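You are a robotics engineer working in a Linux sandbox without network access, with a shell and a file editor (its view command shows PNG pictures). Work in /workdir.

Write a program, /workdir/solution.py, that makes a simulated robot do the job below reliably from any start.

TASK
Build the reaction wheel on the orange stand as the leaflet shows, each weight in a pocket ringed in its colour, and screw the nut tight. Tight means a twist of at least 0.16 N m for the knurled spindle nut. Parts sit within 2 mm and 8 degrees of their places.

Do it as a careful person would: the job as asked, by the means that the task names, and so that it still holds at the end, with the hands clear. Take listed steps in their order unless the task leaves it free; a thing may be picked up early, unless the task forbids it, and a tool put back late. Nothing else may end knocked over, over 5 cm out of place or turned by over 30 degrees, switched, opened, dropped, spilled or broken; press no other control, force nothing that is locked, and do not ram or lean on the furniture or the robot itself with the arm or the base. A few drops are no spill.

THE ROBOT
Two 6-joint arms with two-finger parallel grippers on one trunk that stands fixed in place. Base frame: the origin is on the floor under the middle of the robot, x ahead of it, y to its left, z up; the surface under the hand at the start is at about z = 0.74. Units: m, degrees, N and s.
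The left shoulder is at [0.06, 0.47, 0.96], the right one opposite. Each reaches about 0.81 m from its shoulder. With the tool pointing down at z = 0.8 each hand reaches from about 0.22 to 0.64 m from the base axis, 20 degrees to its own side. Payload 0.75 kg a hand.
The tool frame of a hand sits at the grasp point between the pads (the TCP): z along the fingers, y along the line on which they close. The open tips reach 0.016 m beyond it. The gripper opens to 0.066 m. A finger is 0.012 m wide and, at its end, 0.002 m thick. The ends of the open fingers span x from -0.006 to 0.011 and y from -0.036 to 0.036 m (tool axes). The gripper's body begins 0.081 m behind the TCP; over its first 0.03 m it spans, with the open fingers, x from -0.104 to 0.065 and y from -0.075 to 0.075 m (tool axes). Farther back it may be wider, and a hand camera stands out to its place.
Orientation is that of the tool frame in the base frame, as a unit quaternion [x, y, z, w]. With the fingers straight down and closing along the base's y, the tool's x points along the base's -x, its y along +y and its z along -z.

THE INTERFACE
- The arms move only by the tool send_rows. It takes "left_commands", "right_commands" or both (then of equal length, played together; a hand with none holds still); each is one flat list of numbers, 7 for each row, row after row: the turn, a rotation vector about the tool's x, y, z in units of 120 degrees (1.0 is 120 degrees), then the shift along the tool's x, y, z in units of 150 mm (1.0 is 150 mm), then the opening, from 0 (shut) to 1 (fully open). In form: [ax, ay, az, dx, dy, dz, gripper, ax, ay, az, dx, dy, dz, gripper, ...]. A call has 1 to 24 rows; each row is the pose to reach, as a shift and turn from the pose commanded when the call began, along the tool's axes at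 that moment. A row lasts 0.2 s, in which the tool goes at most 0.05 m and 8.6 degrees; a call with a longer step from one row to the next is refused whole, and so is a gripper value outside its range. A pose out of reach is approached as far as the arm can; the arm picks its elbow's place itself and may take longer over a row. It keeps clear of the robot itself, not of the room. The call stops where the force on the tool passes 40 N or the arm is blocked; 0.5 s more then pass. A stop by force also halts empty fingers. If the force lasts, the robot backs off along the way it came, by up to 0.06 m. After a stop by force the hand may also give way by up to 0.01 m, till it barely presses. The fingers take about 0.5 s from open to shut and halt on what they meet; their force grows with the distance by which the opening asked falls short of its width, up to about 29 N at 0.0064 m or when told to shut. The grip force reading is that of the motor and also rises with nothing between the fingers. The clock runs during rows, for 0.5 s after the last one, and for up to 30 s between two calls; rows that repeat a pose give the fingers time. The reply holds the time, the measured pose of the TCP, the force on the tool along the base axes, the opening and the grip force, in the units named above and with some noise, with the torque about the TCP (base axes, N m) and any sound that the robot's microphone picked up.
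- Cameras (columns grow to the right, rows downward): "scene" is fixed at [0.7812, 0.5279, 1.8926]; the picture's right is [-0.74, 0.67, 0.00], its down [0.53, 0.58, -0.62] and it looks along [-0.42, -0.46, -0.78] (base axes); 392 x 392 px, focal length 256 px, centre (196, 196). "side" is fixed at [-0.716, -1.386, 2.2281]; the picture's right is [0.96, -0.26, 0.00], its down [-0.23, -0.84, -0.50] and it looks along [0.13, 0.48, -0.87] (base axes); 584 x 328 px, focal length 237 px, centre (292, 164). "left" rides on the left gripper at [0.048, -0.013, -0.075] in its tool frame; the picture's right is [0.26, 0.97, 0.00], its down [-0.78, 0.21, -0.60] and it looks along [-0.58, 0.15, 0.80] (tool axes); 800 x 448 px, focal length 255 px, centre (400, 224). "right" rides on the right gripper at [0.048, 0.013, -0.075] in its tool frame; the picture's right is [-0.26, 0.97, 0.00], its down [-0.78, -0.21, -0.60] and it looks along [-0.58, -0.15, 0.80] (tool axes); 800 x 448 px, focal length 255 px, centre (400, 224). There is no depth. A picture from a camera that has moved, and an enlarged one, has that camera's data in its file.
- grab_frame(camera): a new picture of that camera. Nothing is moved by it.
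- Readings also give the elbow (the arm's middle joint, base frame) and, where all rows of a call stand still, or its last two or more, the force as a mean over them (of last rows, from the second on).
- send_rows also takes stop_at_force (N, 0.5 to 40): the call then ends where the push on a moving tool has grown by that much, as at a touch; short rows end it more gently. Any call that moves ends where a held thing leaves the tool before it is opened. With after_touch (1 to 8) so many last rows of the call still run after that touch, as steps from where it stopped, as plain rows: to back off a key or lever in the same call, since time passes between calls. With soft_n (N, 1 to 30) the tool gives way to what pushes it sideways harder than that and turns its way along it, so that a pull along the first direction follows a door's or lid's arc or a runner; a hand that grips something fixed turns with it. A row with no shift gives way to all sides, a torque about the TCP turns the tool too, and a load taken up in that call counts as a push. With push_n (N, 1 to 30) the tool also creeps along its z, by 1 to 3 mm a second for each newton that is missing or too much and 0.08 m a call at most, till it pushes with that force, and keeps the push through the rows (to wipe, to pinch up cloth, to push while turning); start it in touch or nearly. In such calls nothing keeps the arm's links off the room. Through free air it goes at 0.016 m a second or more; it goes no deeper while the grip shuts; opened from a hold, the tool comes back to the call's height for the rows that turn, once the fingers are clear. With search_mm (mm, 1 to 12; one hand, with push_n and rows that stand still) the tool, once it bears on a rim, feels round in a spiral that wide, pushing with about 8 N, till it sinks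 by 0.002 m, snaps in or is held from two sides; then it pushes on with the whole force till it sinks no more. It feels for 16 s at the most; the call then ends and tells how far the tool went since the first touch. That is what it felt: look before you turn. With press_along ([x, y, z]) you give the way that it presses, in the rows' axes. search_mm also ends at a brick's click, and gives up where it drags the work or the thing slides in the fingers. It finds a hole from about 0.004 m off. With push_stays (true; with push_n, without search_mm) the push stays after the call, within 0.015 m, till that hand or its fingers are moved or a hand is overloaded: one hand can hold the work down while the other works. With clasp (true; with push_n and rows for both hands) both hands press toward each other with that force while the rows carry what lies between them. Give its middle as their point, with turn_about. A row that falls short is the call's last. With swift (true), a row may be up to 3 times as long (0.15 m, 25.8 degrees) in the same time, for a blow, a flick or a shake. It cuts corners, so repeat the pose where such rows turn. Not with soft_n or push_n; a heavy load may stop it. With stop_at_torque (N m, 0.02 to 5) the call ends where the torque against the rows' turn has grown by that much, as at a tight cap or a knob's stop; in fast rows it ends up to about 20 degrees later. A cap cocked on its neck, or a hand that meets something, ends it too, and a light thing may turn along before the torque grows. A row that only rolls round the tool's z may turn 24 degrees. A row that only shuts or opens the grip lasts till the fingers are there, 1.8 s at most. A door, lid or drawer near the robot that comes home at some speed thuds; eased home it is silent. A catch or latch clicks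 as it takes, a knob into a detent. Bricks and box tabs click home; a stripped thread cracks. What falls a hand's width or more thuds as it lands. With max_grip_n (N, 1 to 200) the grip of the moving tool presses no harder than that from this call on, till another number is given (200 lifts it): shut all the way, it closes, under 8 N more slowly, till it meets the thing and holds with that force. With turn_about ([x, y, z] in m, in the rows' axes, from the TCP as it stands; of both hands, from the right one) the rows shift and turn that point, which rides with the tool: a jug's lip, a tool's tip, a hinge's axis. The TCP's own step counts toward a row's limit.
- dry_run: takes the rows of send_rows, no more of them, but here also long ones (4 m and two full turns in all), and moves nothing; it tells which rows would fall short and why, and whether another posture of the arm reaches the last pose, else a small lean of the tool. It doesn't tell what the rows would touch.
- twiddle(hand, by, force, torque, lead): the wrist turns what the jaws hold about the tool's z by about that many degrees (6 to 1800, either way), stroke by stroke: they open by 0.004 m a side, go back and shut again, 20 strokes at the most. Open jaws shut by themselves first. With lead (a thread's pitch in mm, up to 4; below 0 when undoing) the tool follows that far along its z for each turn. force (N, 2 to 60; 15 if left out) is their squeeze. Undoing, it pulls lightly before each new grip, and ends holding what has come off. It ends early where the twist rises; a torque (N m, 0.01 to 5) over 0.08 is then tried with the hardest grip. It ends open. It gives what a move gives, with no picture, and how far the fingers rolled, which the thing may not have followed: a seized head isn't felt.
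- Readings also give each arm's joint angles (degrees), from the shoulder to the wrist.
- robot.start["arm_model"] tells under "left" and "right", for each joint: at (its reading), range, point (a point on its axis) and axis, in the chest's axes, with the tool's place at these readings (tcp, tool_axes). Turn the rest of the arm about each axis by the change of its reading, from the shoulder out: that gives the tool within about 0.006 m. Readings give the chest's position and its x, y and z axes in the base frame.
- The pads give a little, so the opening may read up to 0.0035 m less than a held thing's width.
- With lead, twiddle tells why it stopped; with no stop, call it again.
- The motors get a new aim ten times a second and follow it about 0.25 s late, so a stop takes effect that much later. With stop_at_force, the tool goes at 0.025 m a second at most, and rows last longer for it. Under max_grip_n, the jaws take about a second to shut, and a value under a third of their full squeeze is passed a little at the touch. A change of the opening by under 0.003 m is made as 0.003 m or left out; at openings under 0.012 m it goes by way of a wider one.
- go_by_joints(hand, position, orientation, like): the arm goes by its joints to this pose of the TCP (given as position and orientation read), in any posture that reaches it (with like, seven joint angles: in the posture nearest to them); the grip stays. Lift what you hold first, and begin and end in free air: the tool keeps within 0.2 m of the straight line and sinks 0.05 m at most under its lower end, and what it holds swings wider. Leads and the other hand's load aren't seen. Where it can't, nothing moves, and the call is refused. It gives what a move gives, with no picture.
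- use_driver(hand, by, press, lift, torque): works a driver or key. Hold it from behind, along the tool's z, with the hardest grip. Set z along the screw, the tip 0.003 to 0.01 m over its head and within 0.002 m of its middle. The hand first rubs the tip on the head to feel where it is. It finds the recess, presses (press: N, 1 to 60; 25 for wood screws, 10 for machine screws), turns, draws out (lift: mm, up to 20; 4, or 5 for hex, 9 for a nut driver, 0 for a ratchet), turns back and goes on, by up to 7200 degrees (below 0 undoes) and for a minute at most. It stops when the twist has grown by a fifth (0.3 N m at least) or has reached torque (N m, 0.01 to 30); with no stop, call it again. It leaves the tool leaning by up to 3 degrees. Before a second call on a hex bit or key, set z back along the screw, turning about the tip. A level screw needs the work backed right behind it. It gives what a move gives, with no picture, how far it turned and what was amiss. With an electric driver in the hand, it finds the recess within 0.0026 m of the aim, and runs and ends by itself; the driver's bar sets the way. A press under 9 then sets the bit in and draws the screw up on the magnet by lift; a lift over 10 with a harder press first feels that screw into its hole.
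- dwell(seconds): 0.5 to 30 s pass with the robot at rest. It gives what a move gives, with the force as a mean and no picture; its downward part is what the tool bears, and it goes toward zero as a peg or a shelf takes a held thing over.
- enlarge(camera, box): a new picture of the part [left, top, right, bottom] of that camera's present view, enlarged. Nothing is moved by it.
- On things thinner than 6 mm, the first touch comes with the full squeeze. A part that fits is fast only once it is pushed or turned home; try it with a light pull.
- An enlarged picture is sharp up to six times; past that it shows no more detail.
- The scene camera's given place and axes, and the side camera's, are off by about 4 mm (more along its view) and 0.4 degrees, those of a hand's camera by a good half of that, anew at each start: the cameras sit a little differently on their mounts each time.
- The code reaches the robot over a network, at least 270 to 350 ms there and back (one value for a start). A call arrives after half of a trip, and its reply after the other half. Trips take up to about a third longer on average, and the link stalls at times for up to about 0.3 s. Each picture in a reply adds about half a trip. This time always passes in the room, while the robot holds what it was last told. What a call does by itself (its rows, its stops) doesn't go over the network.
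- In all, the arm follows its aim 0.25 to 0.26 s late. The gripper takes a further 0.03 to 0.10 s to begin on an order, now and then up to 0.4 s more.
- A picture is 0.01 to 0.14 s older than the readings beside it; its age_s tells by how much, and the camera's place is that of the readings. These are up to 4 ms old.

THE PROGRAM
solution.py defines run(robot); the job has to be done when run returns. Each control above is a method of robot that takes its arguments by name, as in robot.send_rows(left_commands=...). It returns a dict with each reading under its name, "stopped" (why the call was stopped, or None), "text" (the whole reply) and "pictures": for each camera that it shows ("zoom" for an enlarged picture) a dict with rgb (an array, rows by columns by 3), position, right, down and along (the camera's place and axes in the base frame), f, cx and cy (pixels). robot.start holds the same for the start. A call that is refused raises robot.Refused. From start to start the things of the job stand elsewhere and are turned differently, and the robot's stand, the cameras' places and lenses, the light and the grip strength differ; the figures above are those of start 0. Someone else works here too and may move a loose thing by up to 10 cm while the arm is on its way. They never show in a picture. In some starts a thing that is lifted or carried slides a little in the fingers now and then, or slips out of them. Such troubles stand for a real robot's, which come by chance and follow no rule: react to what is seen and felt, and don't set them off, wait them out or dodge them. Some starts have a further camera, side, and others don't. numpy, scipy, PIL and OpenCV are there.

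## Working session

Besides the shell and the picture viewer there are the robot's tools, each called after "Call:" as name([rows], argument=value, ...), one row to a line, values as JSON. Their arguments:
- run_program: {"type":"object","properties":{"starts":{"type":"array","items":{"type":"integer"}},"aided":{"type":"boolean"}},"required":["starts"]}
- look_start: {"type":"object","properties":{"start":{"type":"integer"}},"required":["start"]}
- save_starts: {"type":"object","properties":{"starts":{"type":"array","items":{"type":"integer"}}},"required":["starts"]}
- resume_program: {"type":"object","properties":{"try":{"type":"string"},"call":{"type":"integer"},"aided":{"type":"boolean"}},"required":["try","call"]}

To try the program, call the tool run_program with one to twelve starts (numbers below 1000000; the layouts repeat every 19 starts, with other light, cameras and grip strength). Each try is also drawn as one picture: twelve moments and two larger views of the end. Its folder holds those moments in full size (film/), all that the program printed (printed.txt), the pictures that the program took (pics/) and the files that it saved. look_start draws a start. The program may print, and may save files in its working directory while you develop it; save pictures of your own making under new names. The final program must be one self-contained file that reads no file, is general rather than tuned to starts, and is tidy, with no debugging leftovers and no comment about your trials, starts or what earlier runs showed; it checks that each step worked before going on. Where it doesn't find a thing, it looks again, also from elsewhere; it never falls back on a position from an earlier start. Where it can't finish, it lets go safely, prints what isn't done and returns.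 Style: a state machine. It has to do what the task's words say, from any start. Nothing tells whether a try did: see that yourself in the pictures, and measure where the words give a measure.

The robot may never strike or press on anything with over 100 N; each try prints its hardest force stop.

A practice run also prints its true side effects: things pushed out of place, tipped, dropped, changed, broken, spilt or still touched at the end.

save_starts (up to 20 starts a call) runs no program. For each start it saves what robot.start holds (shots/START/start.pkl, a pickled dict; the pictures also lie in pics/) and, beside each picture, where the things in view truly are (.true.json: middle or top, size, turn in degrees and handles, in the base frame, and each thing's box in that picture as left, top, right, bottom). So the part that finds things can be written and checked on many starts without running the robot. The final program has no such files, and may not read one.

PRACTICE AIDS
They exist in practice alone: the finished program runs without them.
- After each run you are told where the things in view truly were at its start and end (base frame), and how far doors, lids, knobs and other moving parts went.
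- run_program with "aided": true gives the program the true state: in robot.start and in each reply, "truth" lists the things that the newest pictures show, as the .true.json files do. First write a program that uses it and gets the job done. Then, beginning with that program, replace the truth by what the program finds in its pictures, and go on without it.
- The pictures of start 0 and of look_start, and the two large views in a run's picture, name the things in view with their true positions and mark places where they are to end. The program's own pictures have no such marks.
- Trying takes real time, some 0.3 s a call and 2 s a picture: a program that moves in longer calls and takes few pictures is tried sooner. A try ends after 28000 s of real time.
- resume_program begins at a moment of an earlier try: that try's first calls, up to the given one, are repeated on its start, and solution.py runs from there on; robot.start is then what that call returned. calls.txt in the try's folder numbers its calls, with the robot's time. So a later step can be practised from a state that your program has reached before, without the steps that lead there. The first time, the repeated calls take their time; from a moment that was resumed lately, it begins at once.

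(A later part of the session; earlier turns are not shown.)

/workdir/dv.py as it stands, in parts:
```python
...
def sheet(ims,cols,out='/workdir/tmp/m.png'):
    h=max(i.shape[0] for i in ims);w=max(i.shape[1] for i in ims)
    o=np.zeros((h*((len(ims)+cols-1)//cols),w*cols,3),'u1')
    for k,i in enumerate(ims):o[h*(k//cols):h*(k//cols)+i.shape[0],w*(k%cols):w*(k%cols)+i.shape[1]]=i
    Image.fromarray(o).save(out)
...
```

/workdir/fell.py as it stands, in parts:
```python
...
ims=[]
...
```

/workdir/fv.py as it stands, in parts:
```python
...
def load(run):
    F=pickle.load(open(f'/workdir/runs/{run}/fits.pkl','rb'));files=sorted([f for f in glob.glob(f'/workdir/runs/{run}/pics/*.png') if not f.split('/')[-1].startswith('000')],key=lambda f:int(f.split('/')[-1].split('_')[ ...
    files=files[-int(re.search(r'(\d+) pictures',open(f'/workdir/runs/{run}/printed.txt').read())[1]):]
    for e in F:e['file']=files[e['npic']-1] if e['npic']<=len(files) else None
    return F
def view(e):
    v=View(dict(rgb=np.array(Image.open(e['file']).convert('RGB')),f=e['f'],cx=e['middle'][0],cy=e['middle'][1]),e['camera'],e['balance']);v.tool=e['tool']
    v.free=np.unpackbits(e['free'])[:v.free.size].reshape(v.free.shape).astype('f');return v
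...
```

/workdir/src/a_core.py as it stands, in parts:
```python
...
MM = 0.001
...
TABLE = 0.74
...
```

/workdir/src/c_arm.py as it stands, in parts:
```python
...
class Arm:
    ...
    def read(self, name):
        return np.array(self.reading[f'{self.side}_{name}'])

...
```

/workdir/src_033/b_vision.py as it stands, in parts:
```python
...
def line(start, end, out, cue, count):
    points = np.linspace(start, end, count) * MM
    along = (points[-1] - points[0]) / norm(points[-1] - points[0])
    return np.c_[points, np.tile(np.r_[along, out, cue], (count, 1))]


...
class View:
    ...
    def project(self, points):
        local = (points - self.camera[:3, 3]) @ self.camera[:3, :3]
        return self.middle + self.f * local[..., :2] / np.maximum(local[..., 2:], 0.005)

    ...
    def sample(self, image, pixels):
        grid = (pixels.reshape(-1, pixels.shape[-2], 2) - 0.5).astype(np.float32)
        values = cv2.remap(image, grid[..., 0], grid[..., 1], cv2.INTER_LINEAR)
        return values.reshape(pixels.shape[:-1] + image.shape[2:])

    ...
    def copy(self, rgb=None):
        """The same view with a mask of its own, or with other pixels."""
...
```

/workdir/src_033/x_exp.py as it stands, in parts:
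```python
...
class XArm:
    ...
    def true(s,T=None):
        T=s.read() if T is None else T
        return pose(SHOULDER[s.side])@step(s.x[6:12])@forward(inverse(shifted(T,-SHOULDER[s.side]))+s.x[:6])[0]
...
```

```bash
cd /workdir && cat src/z_dev.py src/x14.py src/x15.py src/x15r.py mk.sh; cat sm.py; cat tt16.py
```

```text
import pickle, time, traceback
np.set_printoptions(precision=1, suppress=True, linewidth=200)
class Dev:
    def __init__(s):
        s.out=open('log.txt','w');s.fits=[];s.job=None;s.t0=time.time();s.calls=0;s.npic=0;s.truth=None;s.snaps={}
    def p(s,*a):print(*a,file=s.out,flush=True)
    def run(s,r):
        s.calls=FROM
        for name in ('send_rows','grab_frame','enlarge'):
            def wrapped(*a,_f=getattr(r,name),_n=name,**k):
                s.calls+=1;out=_f(*a,**k)
                if _n!='send_rows':s.npic+=1;s.truth=out.get('truth')
                extra=[l for l in out['text'].split('\n') if not l.startswith(('right','left','chest','time')) and _n=='send_rows']
                if out['stopped'] or len(extra)>0:s.p('  !!',s.calls,out['stopped'],extra)
                return out
            setattr(r,name,wrapped)
        if RESUME is not None:
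            a,b=r.grab_frame(camera='left'),r.grab_frame(camera='right');A=pickle.loads(RESUME)[1]['arms'];r.start=dict({**A['left']['reading'],**A['right']['reading']},pictures={**a['pictures'],**b['pictures']})
        s.job=job=Job(r)
        sb=job.setback
        def setback(reason,state):s.p('SETBACK',s.calls,reason);return sb(reason,state)
        job.setback=setback
        try:job.run()
        except StopIteration:pass
        except Exception:s.p(traceback.format_exc());print(traceback.format_exc()[-900:])
        pickle.dump(s.fits,open('fits.pkl','wb'));pickle.dump(s.snaps,open('snaps.pkl','wb'))
        print('real %.0f s, cpu %.0f s, %d calls, %d pictures'%(time.time()-s.t0,time.process_time(),s.calls,s.npic))
    def pack(s,job):
        def kd(k):return k.name if k else None
        def part(p):return (p.kind.name,p.pose.copy())
        b=job.bench
        d=dict(arms={k:{n:copy.deepcopy(getattr(a,n)) for n in ('reading','given_mount','mount','balance','errors','lag','command','opening')}|dict(holding=kd(a.holding)) for k,a in job.arms.items()},
               active=job.active.side,stand=b.stand,bare=np.packbits(b.bare),mounted=[part(p) for p in b.mounted],loose=[part(p) for p in b.loose],
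               empty=list(job.empty_pockets),held=job.active.held,plan=job.plan and (job.plan.arm.side,part(job.plan.part),job.plan.held,job.plan.spot))
        for a in d['arms'].values():a['reading']={k:v for k,v in a['reading'].items() if k.startswith(('left','right'))}
        return d
    def begin(s,job,state):
        if RESUME is None:return state
        name,d=pickle.loads(RESUME);K={k.name:k for k in KINDS};part=lambda t:Part(K[t[0]],t[1])
        for k,a in d['arms'].items():
            for n,v in a.items():setattr(job.arms[k],n,K.get(v) if n=='holding' else v)
        job.active=job.arms[d['active']];b=job.bench=Bench(d['stand']);b.bare=np.unpackbits(d['bare'])[:b.bare.size].reshape(b.bare.shape)>0
        b.clutter=1.8*CELL*cv2.distanceTransform((~b.bare).astype(np.uint8),cv2.DIST_L2,3)
        b.mounted=[part(t) for t in d['mounted']];b.loose=[part(t) for t in d['loose']];job.empty_pockets=d['empty'];job.active.held=d['held']
        job.wheel=b.mounted[1] if len(b.mounted)>1 else None;job.planner=Planner(b,job.left,job.right)
        if d['plan']:
            pp=part(d['plan'][1]);pp=next((q for q in b.loose if norm(q.place-pp.place)<1e-3),pp);job.plan=Plan(0,job.arms[d['plan'][0]],pp,*d['plan'][2:])
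        return State[name]
    def state(s,job,state):
        s.p('==',state.name,'call',s.calls,'t%.0f'%job.left.reading['time'] if 'time' in job.left.reading else '')
        if job.bench:s.snaps[s.calls]=(state.name,s.pack(job))
        if STOP(job,state):raise StopIteration
    def world(s):
        return pose([0.49203,0.11,TABLE])@inv(s.job.bench.stand) if s.job.bench else np.eye(4)
    def step(s,sv,target,sink,gain,sweep):
        a=sv.arm;d=(sv.place-target)/MM
        R=turn(-Z*a.joints[0]);d=R@d;m=-R[:2,:2]@sv.miss(target)/MM
        s.p('    %d m %5.1f %5.1f z %5.1f (%5.1f) lvl %5.1f load %4.1f sink %4.1f g %.1f sw %.1f'%(s.calls,m[0],m[1],(sv.place[2]-TABLE)/MM,d[2],(sv.level-TABLE)/MM,sv.load,(sink or 0)/MM,gain,sweep/MM),'trim',sv.trim/DEG*10,'rot',R@turn_of(a.pose[:3,:3]@sv.axes.T)/DEG)
    def keep(s,tag,view,kind,seen):
        s.fits.append(dict(tag=tag,call=s.calls,npic=s.npic,f=view.f,middle=view.middle,camera=view.camera,tool=view.tool,free=np.packbits(view.free>0),shape=kind.shape.__name__,kind=kind.name,pose=seen.pose,quality=seen.quality,balance=s.job.active.balance,truth=s.truth,world=s.world()))
    def scan(s,view):s.keep('scan',view,STAND,Fit(np.eye(4),0,0,0))
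    def show(s,tag,view,kind,seen,expected=None):
        s.keep(tag,view,kind,seen)
        if expected is not None:s.p('  #%d'%(len(s.fits)-1),tag,kind.name,'q %.2f seen %.2f'%(seen.quality,seen.seen),'off',(seen.pose[:3,3]-expected[:3,3])/MM,turn_of(seen.pose[:3,:3]@expected[:3,:3].T)/DEG)
    def held(s,a,view,kind,seen):
        s.keep('held',view,kind,seen);h=inv(view.tool)@seen.pose
        s.p('  #%d'%(len(s.fits)-1),'held',kind.name,'q %.2f seen %.2f'%(seen.quality,seen.seen),'foot',h[:3,3]/MM,'change',(h[:3,3]-a.held[:3,3])/MM,turn_of(h[:3,:3]@a.held[:3,:3].T)/DEG,'gap',a.read('finger_gap'),a.read('grip_force'))
    def calibrated(s,a,stand):
        r=np.array([step_between(stand,a.pose_at(j)@seen) for j,seen,w in a.sightings]).reshape(-1,6)
        s.p('  cal',a.side,len(r),'q',np.array([f['quality']*100 for f in s.fits[-8:]]),a.errors[:9]/DEG,a.errors[9:12]/MM,'hand',a.errors[12:15]/DEG,a.errors[15:]/MM,'mount',(a.mount-a.given_mount)[:3,3]/MM,'rms %.2f deg %.2f mm'%(r[:,:3].std()/DEG,r[:,3:].std()/MM),None if stand is None else stand[:3,3]/MM)
    def bench(s,job):
        s.p('  bench',[(p.kind.name[:5],*(apply(s.world(),p.place)[:2]/MM).round().astype(int).tolist()) for p in job.bench.loose])
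    def plan(s,p):
        T=p.part.pose@inv(p.held)
        s.p('  plan',p.arm.side,p.part.kind.name,apply(s.world(),p.part.place)/MM,'cost %.1f lean %.0f'%(p.cost,math.acos(min(1,-T[2,2]))/DEG),'joints',p.arm.joints_for(T)/DEG,None if p.spot is None else apply(s.world()@p.spot,p.held[:3,3])/MM)
    def roll(s,a):s.p('    %d roll %.1f lag %.2f'%(s.calls,a.joints[5]/DEG,(a.command-a.joints)[5]/DEG),'tq',a.read('wrist_torque').tolist(),'foot',(apply(a.pose,s.job.servo.point)-s.job.bench.on_spindle(0))/MM,'F',a.read('ft_force'),a.read('finger_gap'),a.read('grip_force'))
    def nut(s,job):
        if s.truth is not None:s.p('  nut',[(t['yaw'],t['foot_top_z']) for t in job.robot.grab_frame(camera='left')['truth'] if 'nut' in t['name']])
    def lost(s,job):s.p('  lost at',apply(s.world(),job.active.pose[:3,3])/MM,job.active.read('finger_gap'),[(t['name'][:9],t.get('middle'),t['size']) for t in job.robot.grab_frame(camera='scene').get('truth',[]) if job.plan and job.plan.part.kind.name.split()[-1] in t['name']])
dev=Dev()

# sabotage: let a carried part fall now and then
_play=Arm.play;_sab=dict(left=None,count=0,rng=None,was=None)
def play(self,path,opening=None,**options):
    S=_sab
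    if S['rng'] is None:S['rng']=np.random.default_rng(int(abs(self.robot.start['left_position'][0]*1e4+self.robot.start['right_position'][1]*1e5))+SEED)
    if self.holding is None:S['was']=None
    elif S['was'] is None:
        S['was']=1;S['left']=int(S['rng'].integers(3,26)) if S['count']<4 and S['rng'].random()<(PW if is_weight(self.holding) else PO) else None
    if self.holding and S['left'] is not None and len(path)>1:
        if len(path)>S['left']:
            k=S['left'];S['left']=None;S['count']+=1;kind=self.holding
            if k:_play(self,path[:k],opening,**options)
            self.holding=None;_play(self,path[k:k+3],kind.width+0.005);self.holding=kind
            dev.p('  !! SABOTAGE',kind.name,apply(dev.world(),self.pose[:3,3])/MM);self.opening=0.0
            return _play(self,[self.command]*4)
        S['left']-=len(path)
    return _play(self,path,opening,**options)
Arm.play=play;SEED=0;PW=0.4;PO=0.2

# sabotage: let one kind of part fall at the end of its way to the spindle
_play=Arm.play;_sab=dict(done=0)
def play(self,path,opening=None,**options):
    kind=self.holding
    if kind and kind.name in DROP and len(path)>3 and norm((self.pose_at(path[-1])[:3,3]-dev.job.bench.on_spindle(0))[:2])<0.02 and norm((self.pose[:3,3]-dev.job.bench.on_spindle(0))[:2])>0.05:
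        DROP.remove(kind.name);rng=np.random.default_rng()
        keep=self.opening;k=max(1,len(path)-int(rng.integers(1,5)));origin=forward(self.command)[0];rows=[];path=path+[path[-1]]*2
        for i,q in enumerate(path):
            m=step_between(origin,forward(q)[0]);rows+=[*m[:3]/(120*DEG),*m[3:]/.15,0 if i<k else (kind.width+rng.uniform(.004,.012))/OPEN]
        self.reading=self.robot.send_rows(**{f'{self.side}_commands':[float(v) for v in rows]});self.command=self.joints+self.lag if self.reading['stopped'] else path[-1]
        dev.p('  !! SABOTAGE',kind.name,k,len(path));self.opening=0.0;self.holding=None;_play(self,[self.command]*6);self.holding=kind
        T=[t for t in self.robot.grab_frame(camera='scene')['truth']+self.robot.grab_frame(camera='left')['truth'] if kind.name.split()[-1] in t['name']]
        print('fell',kind.name,k-len(path)+2,T and ((np.array(T[0]['centre'])-[.492,.11,.74])/MM,'tilt',T[0]['tilt']))
        if SHOTS:
            job=dev.job;self.holding=None;self.move(raised(self.pose,.16),opening=OPEN)
            c=apply(inv(dev.world()),np.array(T[0]['centre']))
            for roll in (0,80):
                self.move(viewpoint(self,c,.2,roll=roll));v=self.look(c,3*kind.radius+.035);dev.show('fell',v,kind,Fit(pose(c),0,0,0))
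            raise StopIteration
        raise Slipped
    return _play(self,path,opening,**options)
Arm.play=play

# sabotage: let one kind of part fall at the end of its way to the spindle
_play=Arm.play;_sab=dict(done=0)
def play(self,path,opening=None,**options):
    kind=self.holding
    if kind and kind.name in DROP and len(path)>3 and norm((self.pose_at(path[-1])[:3,3]-dev.job.bench.on_spindle(0))[:2])<0.02 and norm((self.pose[:3,3]-dev.job.bench.on_spindle(0))[:2])>0.05:
        DROP.remove(kind.name);rng=np.random.default_rng()
        keep=self.opening;k=max(1,len(path)-int(rng.integers(1,5)));origin=forward(self.command)[0];rows=[];path=path+[path[-1]]*2
        for i,q in enumerate(path):
            m=step_between(origin,forward(q)[0]);rows+=[*m[:3]/(120*DEG),*m[3:]/.15,0 if i<k else (kind.width+rng.uniform(.004,.012))/OPEN]
        self.reading=self.robot.send_rows(**{f'{self.side}_commands':[float(v) for v in rows]});self.command=self.joints+self.lag if self.reading['stopped'] else path[-1]
        dev.p('  !! SABOTAGE',kind.name,k,len(path));self.opening=0.0;self.holding=None;_play(self,[self.command]*6);self.holding=kind
        T=[t for t in self.robot.grab_frame(camera='scene')['truth']+self.robot.grab_frame(camera='left')['truth'] if kind.name.split()[-1] in t['name']]
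        print('fell',kind.name,k-len(path)+2,T and ((np.array(T[0]['centre'])-[.492,.11,.74])/MM,'tilt',T[0]['tilt']))
        if SHOTS:
            job=dev.job;self.holding=None;self.move(raised(self.pose,.16),opening=OPEN)
            c=apply(inv(dev.world()),np.array(T[0]['centre']))
            for roll in (0,80):
                self.move(viewpoint(self,c,.2,roll=roll));v=self.look(c,3*kind.radius+.035);dev.show('fell',v,kind,Fit(pose(c),0,0,0))
            raise StopIteration
        raise Slipped
    return _play(self,path,opening,**options)
Arm.play=play
DROP=['nut'];SHOTS=1
cp src/x15.py src/x15r.py; echo "DROP=$1;SHOTS=$2" >> src/x15r.py; X=x15r python3 build.py dev "${STOP:-job.setbacks>16}" $3 $4
# sm.py run-prefix : summary of a batch
import sys,glob,re
for d in sorted(glob.glob(f'/workdir/runs/{sys.argv[1]}_start*'),key=lambda d:int(d.split('start')[-1])):
    P=open(d+'/printed.txt').read().strip().split('\n');print('---',d.split('/')[-1],' | '.join(l for l in P if not l.startswith('Setback'))[:250])
    try:
        for l in open(d+'/log.txt'):
            if l.startswith(('SETBACK','  !!')) and 'slipped' not in l:print('   ',l.strip()[:70])
            elif l.startswith('  lost'):print('   ',l.strip()[:34])
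    except FileNotFoundError:print('   ',[l for l in P if l.startswith('Setback')])
import sys,time
__name__='x'
src=open('/workdir/solution.py').read().split('import pickle, time, traceback')[0];exec(src)
import pickle
np.set_printoptions(precision=1,suppress=True,linewidth=170)
K={k.name:k for k in KINDS}
def restore(run,call):
    d=pickle.load(open(f'/workdir/runs/{run}/snaps.pkl','rb'))[call][1];arms={}
    for k,a in d['arms'].items():
        A=arms[k]=Arm.__new__(Arm);A.side=k
        for n,v in a.items():setattr(A,n,v)
    b=Bench(d['stand']);b.bare=np.unpackbits(d['bare'])[:b.bare.size].reshape(b.bare.shape)>0
    b.clutter=1.8*CELL*cv2.distanceTransform((~b.bare).astype(np.uint8),cv2.DIST_L2,3)
    b.mounted=[Part(K[k],T) for k,T in d['mounted']];b.loose=[Part(K[k],T) for k,T in d['loose']]
    return b,Planner(b,arms['left'],arms['right'])
def tell(b,P,p):
    t=time.time();pl=P.direct(p) or P.relay(p)
    s='%s mid %s tilt %.0f: '%(p.kind.name,(p.middle-b.on_spindle(0))/MM,tilt_of(p.pose)/DEG)
    if pl:
        T=p.pose@inv(pl.held);s+='%s cost %.0f toollean %.0f rel %.0f endwise %d lie %d pad %s'%(pl.arm.side,pl.cost,math.acos(min(1,-T[2,2]))/DEG,lean_of(foot_out(p.kind,pl.held))/DEG,endwise(pl.held),must_lie(pl.held),apply(inv(pl.held),PAD)/MM)
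    return s+' %.1fs'%(time.time()-t)
```

```bash
cd /workdir && cat ed.py fell.py mv.py; python3 fell.py 4 041_start2 042_start2 043_start2; ls runs | tail -20
```

```text
def sub(path,*pairs):
    path='/workdir/src/'+path+'.py';s=open(path).read()
    for a,b in pairs:
        assert a in s,(path,a)
        s=s.replace(a,b)
    open(path,'w').write(s)
def between(path,a,b,new):
    path='/workdir/src/'+path+'.py';s=open(path).read();i=s.index(a);j=s.index(b,i+1) if b else len(s)
    open(path,'w').write(s[:i]+new+s[j:])
__name__='x';exec(open('/workdir/fv.py').read())
ims=[]
for r in sys.argv[2:]:
    for e in load(r):
        if e['tag']=='fell':ims.append(cv2.resize((255*np.clip(view(e).rgb/255,0,1)**.7).astype('u1')[:,170:630],None,fx=.8,fy=.8,interpolation=cv2.INTER_AREA))
sheet(ims,int(sys.argv[1]))
# mv.py cols scale run:idx ...
__name__='x';exec(open('/workdir/fv.py').read())
ims=[];C={};sc=float(sys.argv[2])
for a in sys.argv[3:]:
    r,i=a.split(':');F=C[r]=C.get(r) or load(r);e=F[int(i)]
    im=overlay(view(e),[(globals()[e['shape']],e['pose'])])[:,150:650].copy();im=cv2.resize(im,None,fx=sc,fy=sc,interpolation=cv2.INTER_AREA)
    cv2.putText(im,f"{a} {e['tag']} {e['quality']:.2f}",(4,14),0,0.5,(255,255,255),1);ims.append(im)
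    K={k.name:k for k in KINDS}.get(e['kind']);c=apply(e['world'],Part(K,e['pose']).middle)
    t=min(e['truth'] or [dict(centre=[0,0,0],name='',tilt=0)],key=lambda t:norm(t['centre']-c)+(e['kind'].split()[-1] not in t['name']));print(a,t['name'][:8],(c-t['centre'])/MM,'tilt',t['tilt'],round(tilt_of(e['pose'])/DEG))
sheet(ims,int(sys.argv[1]))
034_start41
034_start42
034_start43
035_start0
035_start1
035_start11
035_start18
035_start2
035_start3
035_start7
035_start8
036_start2
037_start2
038_start2
039_start2
040_start2
041_start2
042_start2
043_start2
044_start2
```

View /workdir/tmp/m.png

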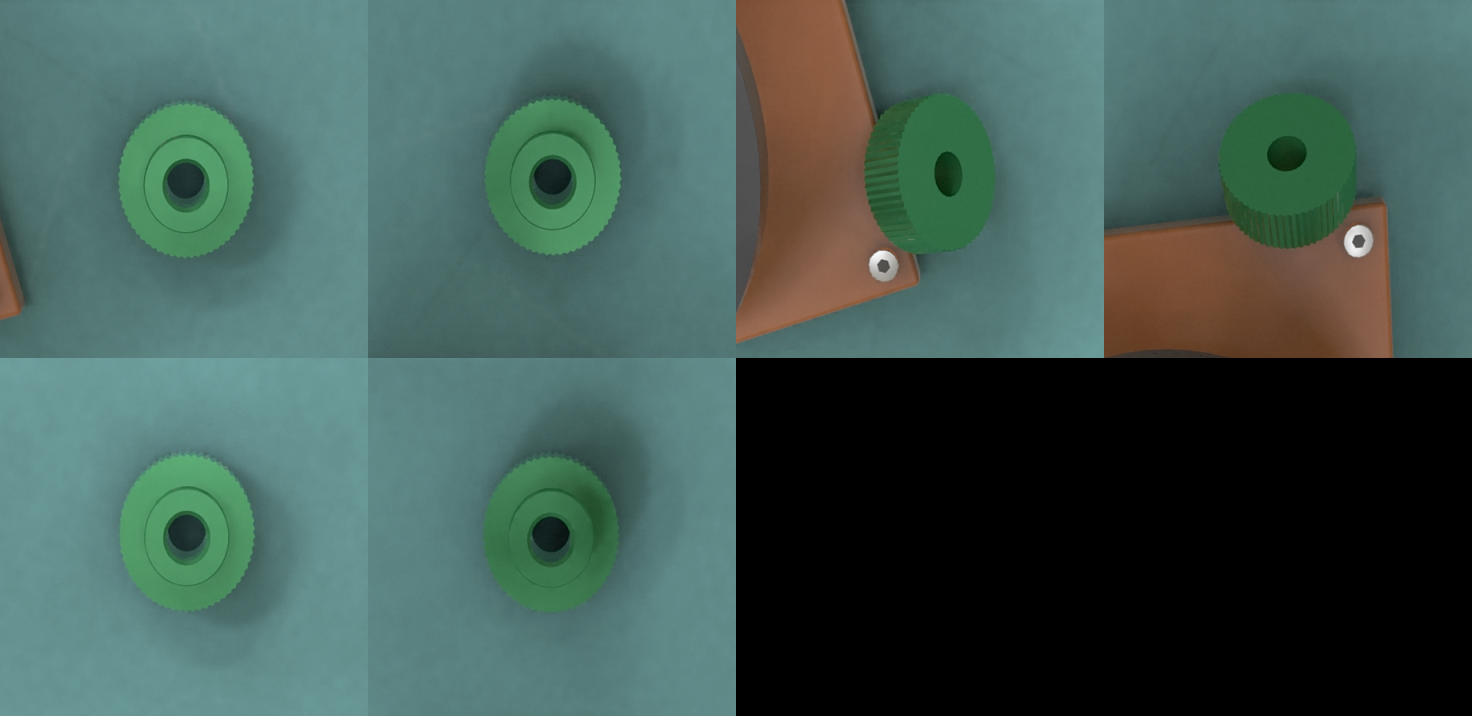

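```bash
cd /workdir && cat fv.py; cat runs/041_start2/printed.txt runs/042_start2/printed.txt runs/036_start2/printed.txt | cut -c1-200; python3 - <<'E'
import json,glob
f=sorted(glob.glob('/workdir/shots/2/pics/*scene*.true.json') or glob.glob('/workdir/shots/*/pics/*scene*.true.json'))[0]
print(f)
d=json.load(open(f))
for t in (d if isinstance(d,list) else d['things']):print({k:v for k,v in t.items() if k!='box'})
E
```

```text
# fv.py run cols scale idx... : overlays of logged fits
exec(open('/workdir/dv.py').read())
import glob,re
def load(run):
    F=pickle.load(open(f'/workdir/runs/{run}/fits.pkl','rb'));files=sorted([f for f in glob.glob(f'/workdir/runs/{run}/pics/*.png') if not f.split('/')[-1].startswith('000')],key=lambda f:int(f.split('/')[-1].split('_')[0]))
    files=files[-int(re.search(r'(\d+) pictures',open(f'/workdir/runs/{run}/printed.txt').read())[1]):]
    for e in F:e['file']=files[e['npic']-1] if e['npic']<=len(files) else None
    return F
def view(e):
    v=View(dict(rgb=np.array(Image.open(e['file']).convert('RGB')),f=e['f'],cx=e['middle'][0],cy=e['middle'][1]),e['camera'],e['balance']);v.tool=e['tool']
    v.free=np.unpackbits(e['free'])[:v.free.size].reshape(v.free.shape).astype('f');return v
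if __name__=='__main__' and len(sys.argv)>4:
    F=load(sys.argv[1]);ims=[];sc=float(sys.argv[3])
    for i in map(int,sys.argv[4:]):
        e=F[i];im=overlay(view(e),[(globals()[e['shape']],e['pose'])])[:,100:700].copy();im=cv2.resize(im,None,fx=sc,fy=sc,interpolation=cv2.INTER_AREA);cv2.putText(im,f"{i} {e['tag']} {e['quality']:.2f}",(4,14),0,0.5,(255,255,255),1);ims.append(im)
    sheet(ims,int(sys.argv[2]))
fell nut -4 (array([ 37., 109.,   7.]), 'tilt', 180)
real 457 s, cpu 1 s, 822 calls, 6 pictures
fell nut -4 (array([33., 72., 13.]), 'tilt', 46)
real 10 s, cpu 1 s, 822 calls, 6 pictures
fell wheel -1 (array([ 35., 121.,  11.]), 'tilt', 180)
real 197 s, cpu 1 s, 180 calls, 6 pictures
/workdir/shots/2/pics/000_scene.true.json
{'name': 'spacer ring', 'centre': [0.385, 0.199, 0.745], 'size': [0.026, 0.026, 0.01], 'yaw': -86.0, 'tilt': 0, 'foot_top_z': [0.74, 0.75]}
{'name': 'pocketed reaction wheel', 'centre': [0.565, 0.341, 0.751], 'size': [0.099, 0.099, 0.023], 'yaw': -38.0, 'tilt': 0, 'foot_top_z': [0.74, 0.763]}
{'name': 'brass rim weight', 'centre': [0.399, 0.042, 0.75], 'size': [0.014, 0.014, 0.02], 'yaw': -60.0, 'tilt': 0, 'foot_top_z': [0.74, 0.76]}
{'name': 'steel rim weight', 'centre': [0.54, 0.008, 0.75], 'size': [0.014, 0.014, 0.02], 'yaw': -87.0, 'tilt': 0, 'foot_top_z': [0.74, 0.76]}
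{'name': 'aluminium rim weight', 'centre': [0.338, -0.079, 0.75], 'size': [0.014, 0.014, 0.02], 'yaw': -116.0, 'tilt': 0, 'foot_top_z': [0.74, 0.76]}
{'name': 'steel rim weight', 'centre': [0.503, -0.071, 0.75], 'size': [0.014, 0.014, 0.02], 'yaw': -117.0, 'tilt': 0, 'foot_top_z': [0.74, 0.76]}
{'name': 'brass rim weight', 'centre': [0.371, -0.099, 0.75], 'size': [0.014, 0.014, 0.02], 'yaw': -103.0, 'tilt': 0, 'foot_top_z': [0.74, 0.76]}
{'name': 'steel rim weight', 'centre': [0.388, -0.134, 0.75], 'size': [0.014, 0.014, 0.02], 'yaw': -122.0, 'tilt': 0, 'foot_top_z': [0.74, 0.76]}
{'name': 'aluminium rim weight', 'centre': [0.576, -0.003, 0.75], 'size': [0.014, 0.014, 0.02], 'yaw': -116.0, 'tilt': 0, 'foot_top_z': [0.74, 0.76]}
{'name': 'clamp disc', 'centre': [0.587, -0.112, 0.746], 'size': [0.078, 0.078, 0.013], 'yaw': -101.0, 'tilt': 0, 'foot_top_z': [0.74, 0.753]}
{'name': 'knurled spindle nut', 'centre': [0.6, 0.153, 0.747], 'size': [0.03, 0.03, 0.015], 'yaw': -94.0, 'tilt': 0, 'foot_top_z': [0.74, 0.755]}
```

```bash
cd /workdir && python3 fell.py 4 036_start2 037_start2 039_start2 040_start2; cp tmp/m.png tmp/m1.png; python3 - <<'E'
__name__='x';exec(open('/workdir/fv.py').read())
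F=load('035_start1');ims=[]
for i in range(150,min(len(F),180)):
    e=F[i];print(i,e['tag'],e['kind'],round(e['quality'],2),e['file'].split('/')[-1])
seen=set()
for i in range(150,min(len(F),180)):
    e=F[i]
    if e['kind']=='clamp disc' and e['file'] not in seen and len(ims)<6:
        seen.add(e['file']);ims.append(cv2.resize((255*np.clip(view(e).rgb/255,0,1)**.7).astype('u1')[:,150:650],None,fx=.9,fy=.9,interpolation=cv2.INTER_AREA))
sheet(ims,3)
E
```

```text
150 held clamp disc 0.9 1059_zoom.png
151 grasp clamp disc 0.94 1074_zoom.png
152 held clamp disc 0.98 1085_zoom.png
153 check clamp disc 0.21 1093_zoom.png
154 check clamp disc 0.27 1093_zoom.png
155 stray clamp disc 1.0 1095_zoom.png
156 stray clamp disc 0.75 1100_zoom.png
157 stray clamp disc 0.49 1111_zoom.png
158 stray clamp disc 0.76 1114_zoom.png
159 stray clamp disc 0.73 1117_zoom.png
160 stray clamp disc 0.6 1122_zoom.png
161 stray clamp disc 0.74 1127_zoom.png
162 stray clamp disc 0.71 1145_zoom.png
163 stray clamp disc 0.6 1148_zoom.png
164 stray clamp disc 0.7 1151_zoom.png
165 stray clamp disc 0.45 1154_zoom.png
166 stray clamp disc 0.76 1159_zoom.png
167 stray clamp disc 0.41 1164_zoom.png
168 stray clamp disc 0.55 1167_zoom.png
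169 stray clamp disc 0.69 1172_zoom.png
170 stray clamp disc 0.74 1175_zoom.png
171 stray clamp disc 0.47 1200_zoom.png
172 stray clamp disc 0.62 1203_zoom.png
173 stray clamp disc 0.73 1221_zoom.png
174 stray clamp disc 0.64 1224_zoom.png
175 stray clamp disc 0.71 1227_zoom.png
```

View /workdir/tmp/m1.png

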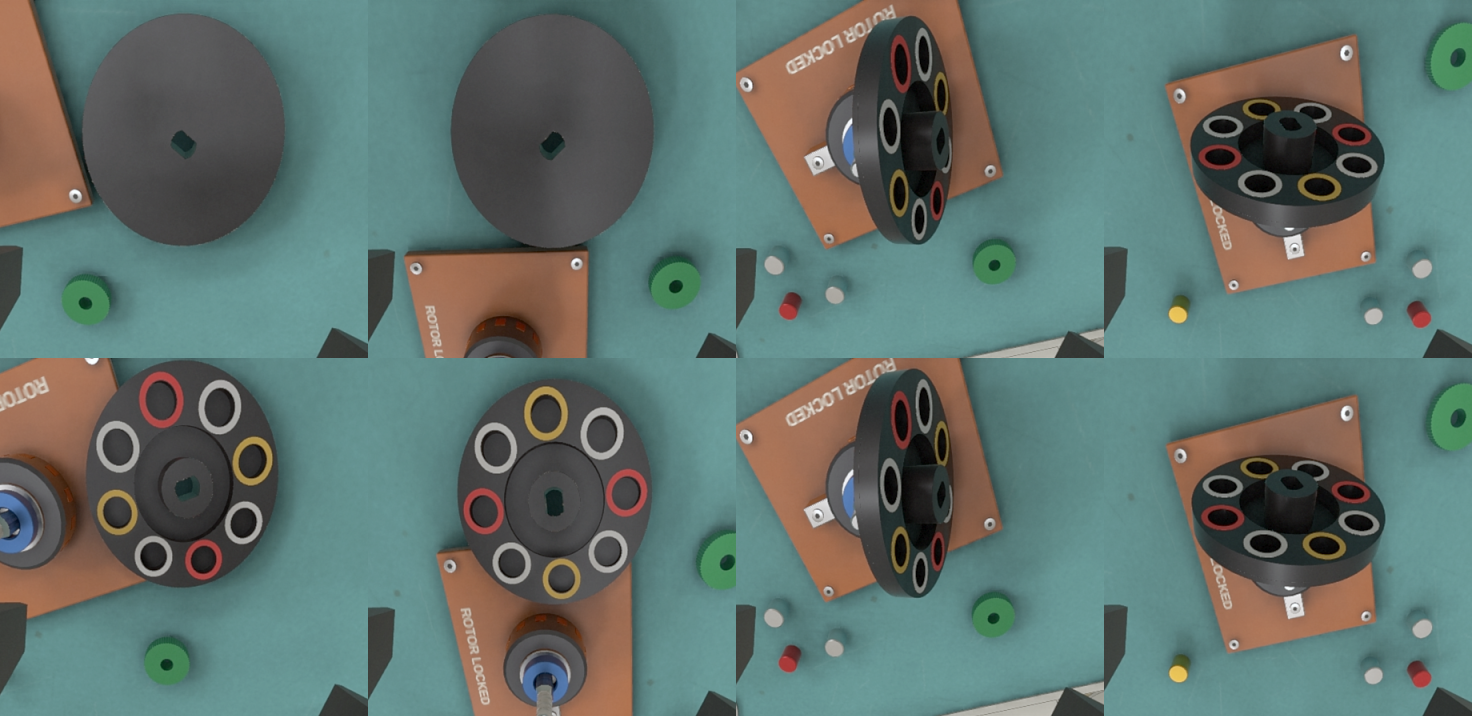

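View /workdir/tmp/m.png

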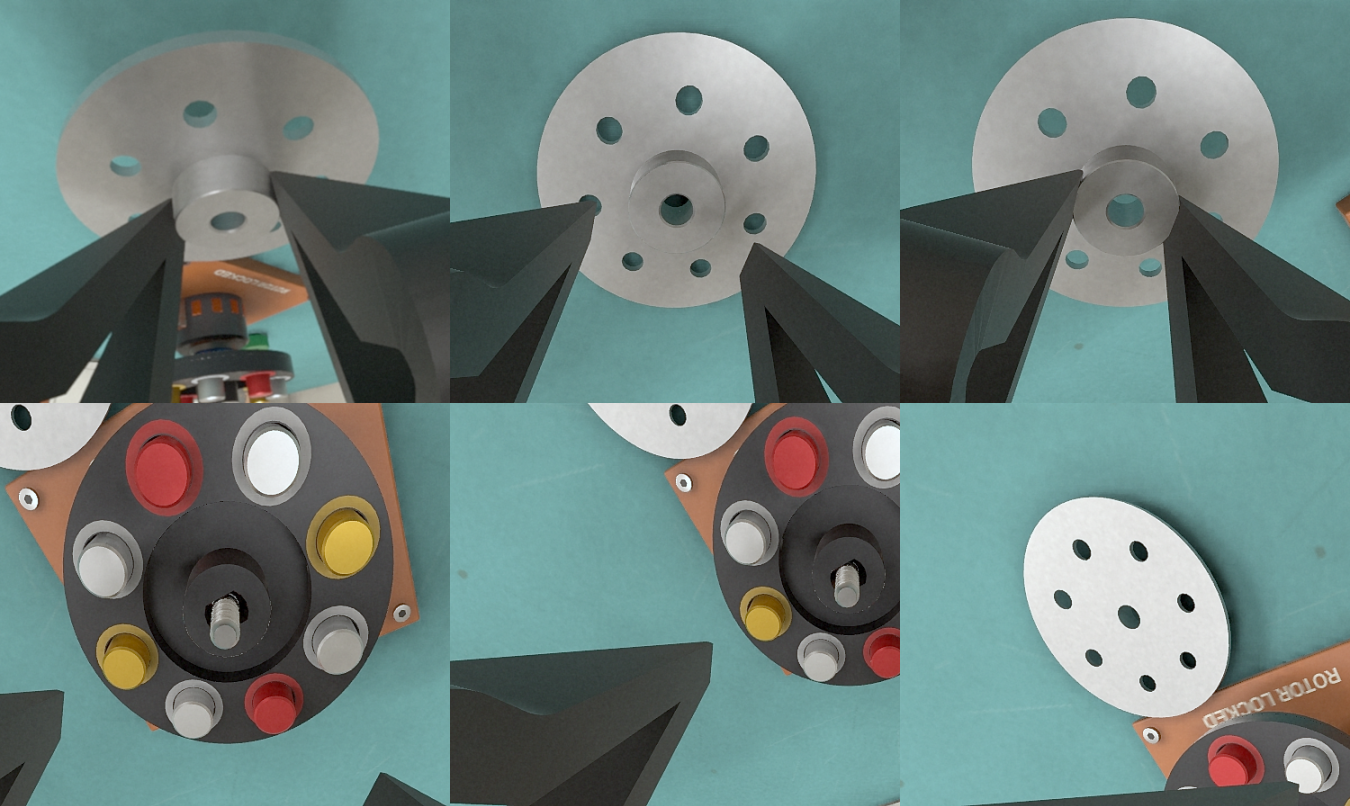

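```bash
cd /workdir && cat dv.py; python3 - <<'E'
__name__='x';exec(open('/workdir/fv.py').read())
ims=[]
def rect(v,c,h,r):
    g=np.linspace(-r,r,480)*MM;P=np.stack([*np.meshgrid(g,-g),np.zeros((480,480))],-1)+[c[0],c[1],TABLE+h]
    im=(255*np.clip(v.sample(v.rgb,v.project(P))/255,0,1)**.7).astype('u1').copy()
    for k in np.arange(-r,r+1,1 if r<20 else 2):cv2.line(im,(int(240+k*240/r),240-3-4*(k%5==0)),(int(240+k*240/r),243),(255,255,0),1);cv2.line(im,(237-4*(k%5==0),int(240+k*240/r)),(243,int(240+k*240/r)),(255,255,0),1)
    return im
for r,h,R in (('041_start2',.015,17),('043_start2',.015,17),('036_start2',.023,12)):
    for e in load(r):
        if e['tag']=='fell':ims.append(rect(view(e),e['pose'][:3,3],h,R))
sheet(ims,3)
E
```

```text
# development helpers
import pickle,sys
from PIL import Image
for f in ('a_core','b_vision','c_arm','d_bench'):exec(open(f'/workdir/src/{f}.py').read())
np.set_printoptions(precision=2,suppress=True,linewidth=170)
MOUNT={s:pose([0.0477,-g*0.0129,-0.0748],Rotation.from_euler('ZX',[90-g*14.87,-36.65],degrees=True).as_matrix()) for s,g in (('left',1),('right',-1))}
def overlay(view,items,sc=1,gamma=0.7):
    im=(255*np.clip(view.rgb/255,0,1)**gamma).astype('u1');im=cv2.resize(im,None,fx=sc,fy=sc,interpolation=cv2.INTER_CUBIC)
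    m=cv2.resize(view.free,None,fx=sc,fy=sc,interpolation=cv2.INTER_NEAREST)>0;im[m^(cv2.erode(m.astype('u1'),np.ones((3,3)))>0)]=(255,0,255)
    for shape,T in items:
        for u,v in view.project(apply(T,outline(view,shape,T)[0]))*sc:
            if 1<=u<im.shape[1]-1 and 1<=v<im.shape[0]-1:im[int(v-.5):int(v-.5)+2,int(u-.5):int(u-.5)+2]=(255,255,0)
    return im
def sheet(ims,cols,out='/workdir/tmp/m.png'):
    h=max(i.shape[0] for i in ims);w=max(i.shape[1] for i in ims)
    o=np.zeros((h*((len(ims)+cols-1)//cols),w*cols,3),'u1')
    for k,i in enumerate(ims):o[h*(k//cols):h*(k//cols)+i.shape[0],w*(k%cols):w*(k%cols)+i.shape[1]]=i
    Image.fromarray(o).save(out)
def campose(p):
    R=np.array([p['right'],p['down'],p['along']]).T;u,_,v=np.linalg.svd(R);return pose(p['position'],u@v)
def view_of(e):
    v=View(dict(rgb=e['rgb'],f=e['f'],cx=e['middle'][0],cy=e['middle'][1]),e['camera']);v.free=e['free'].astype('f');return v
PAL=np.array([(0,120,120),(255,0,0),(255,128,0),(255,255,0),(0,255,0),(0,0,255),(220,220,220),(0,0,0)],'u1')
```

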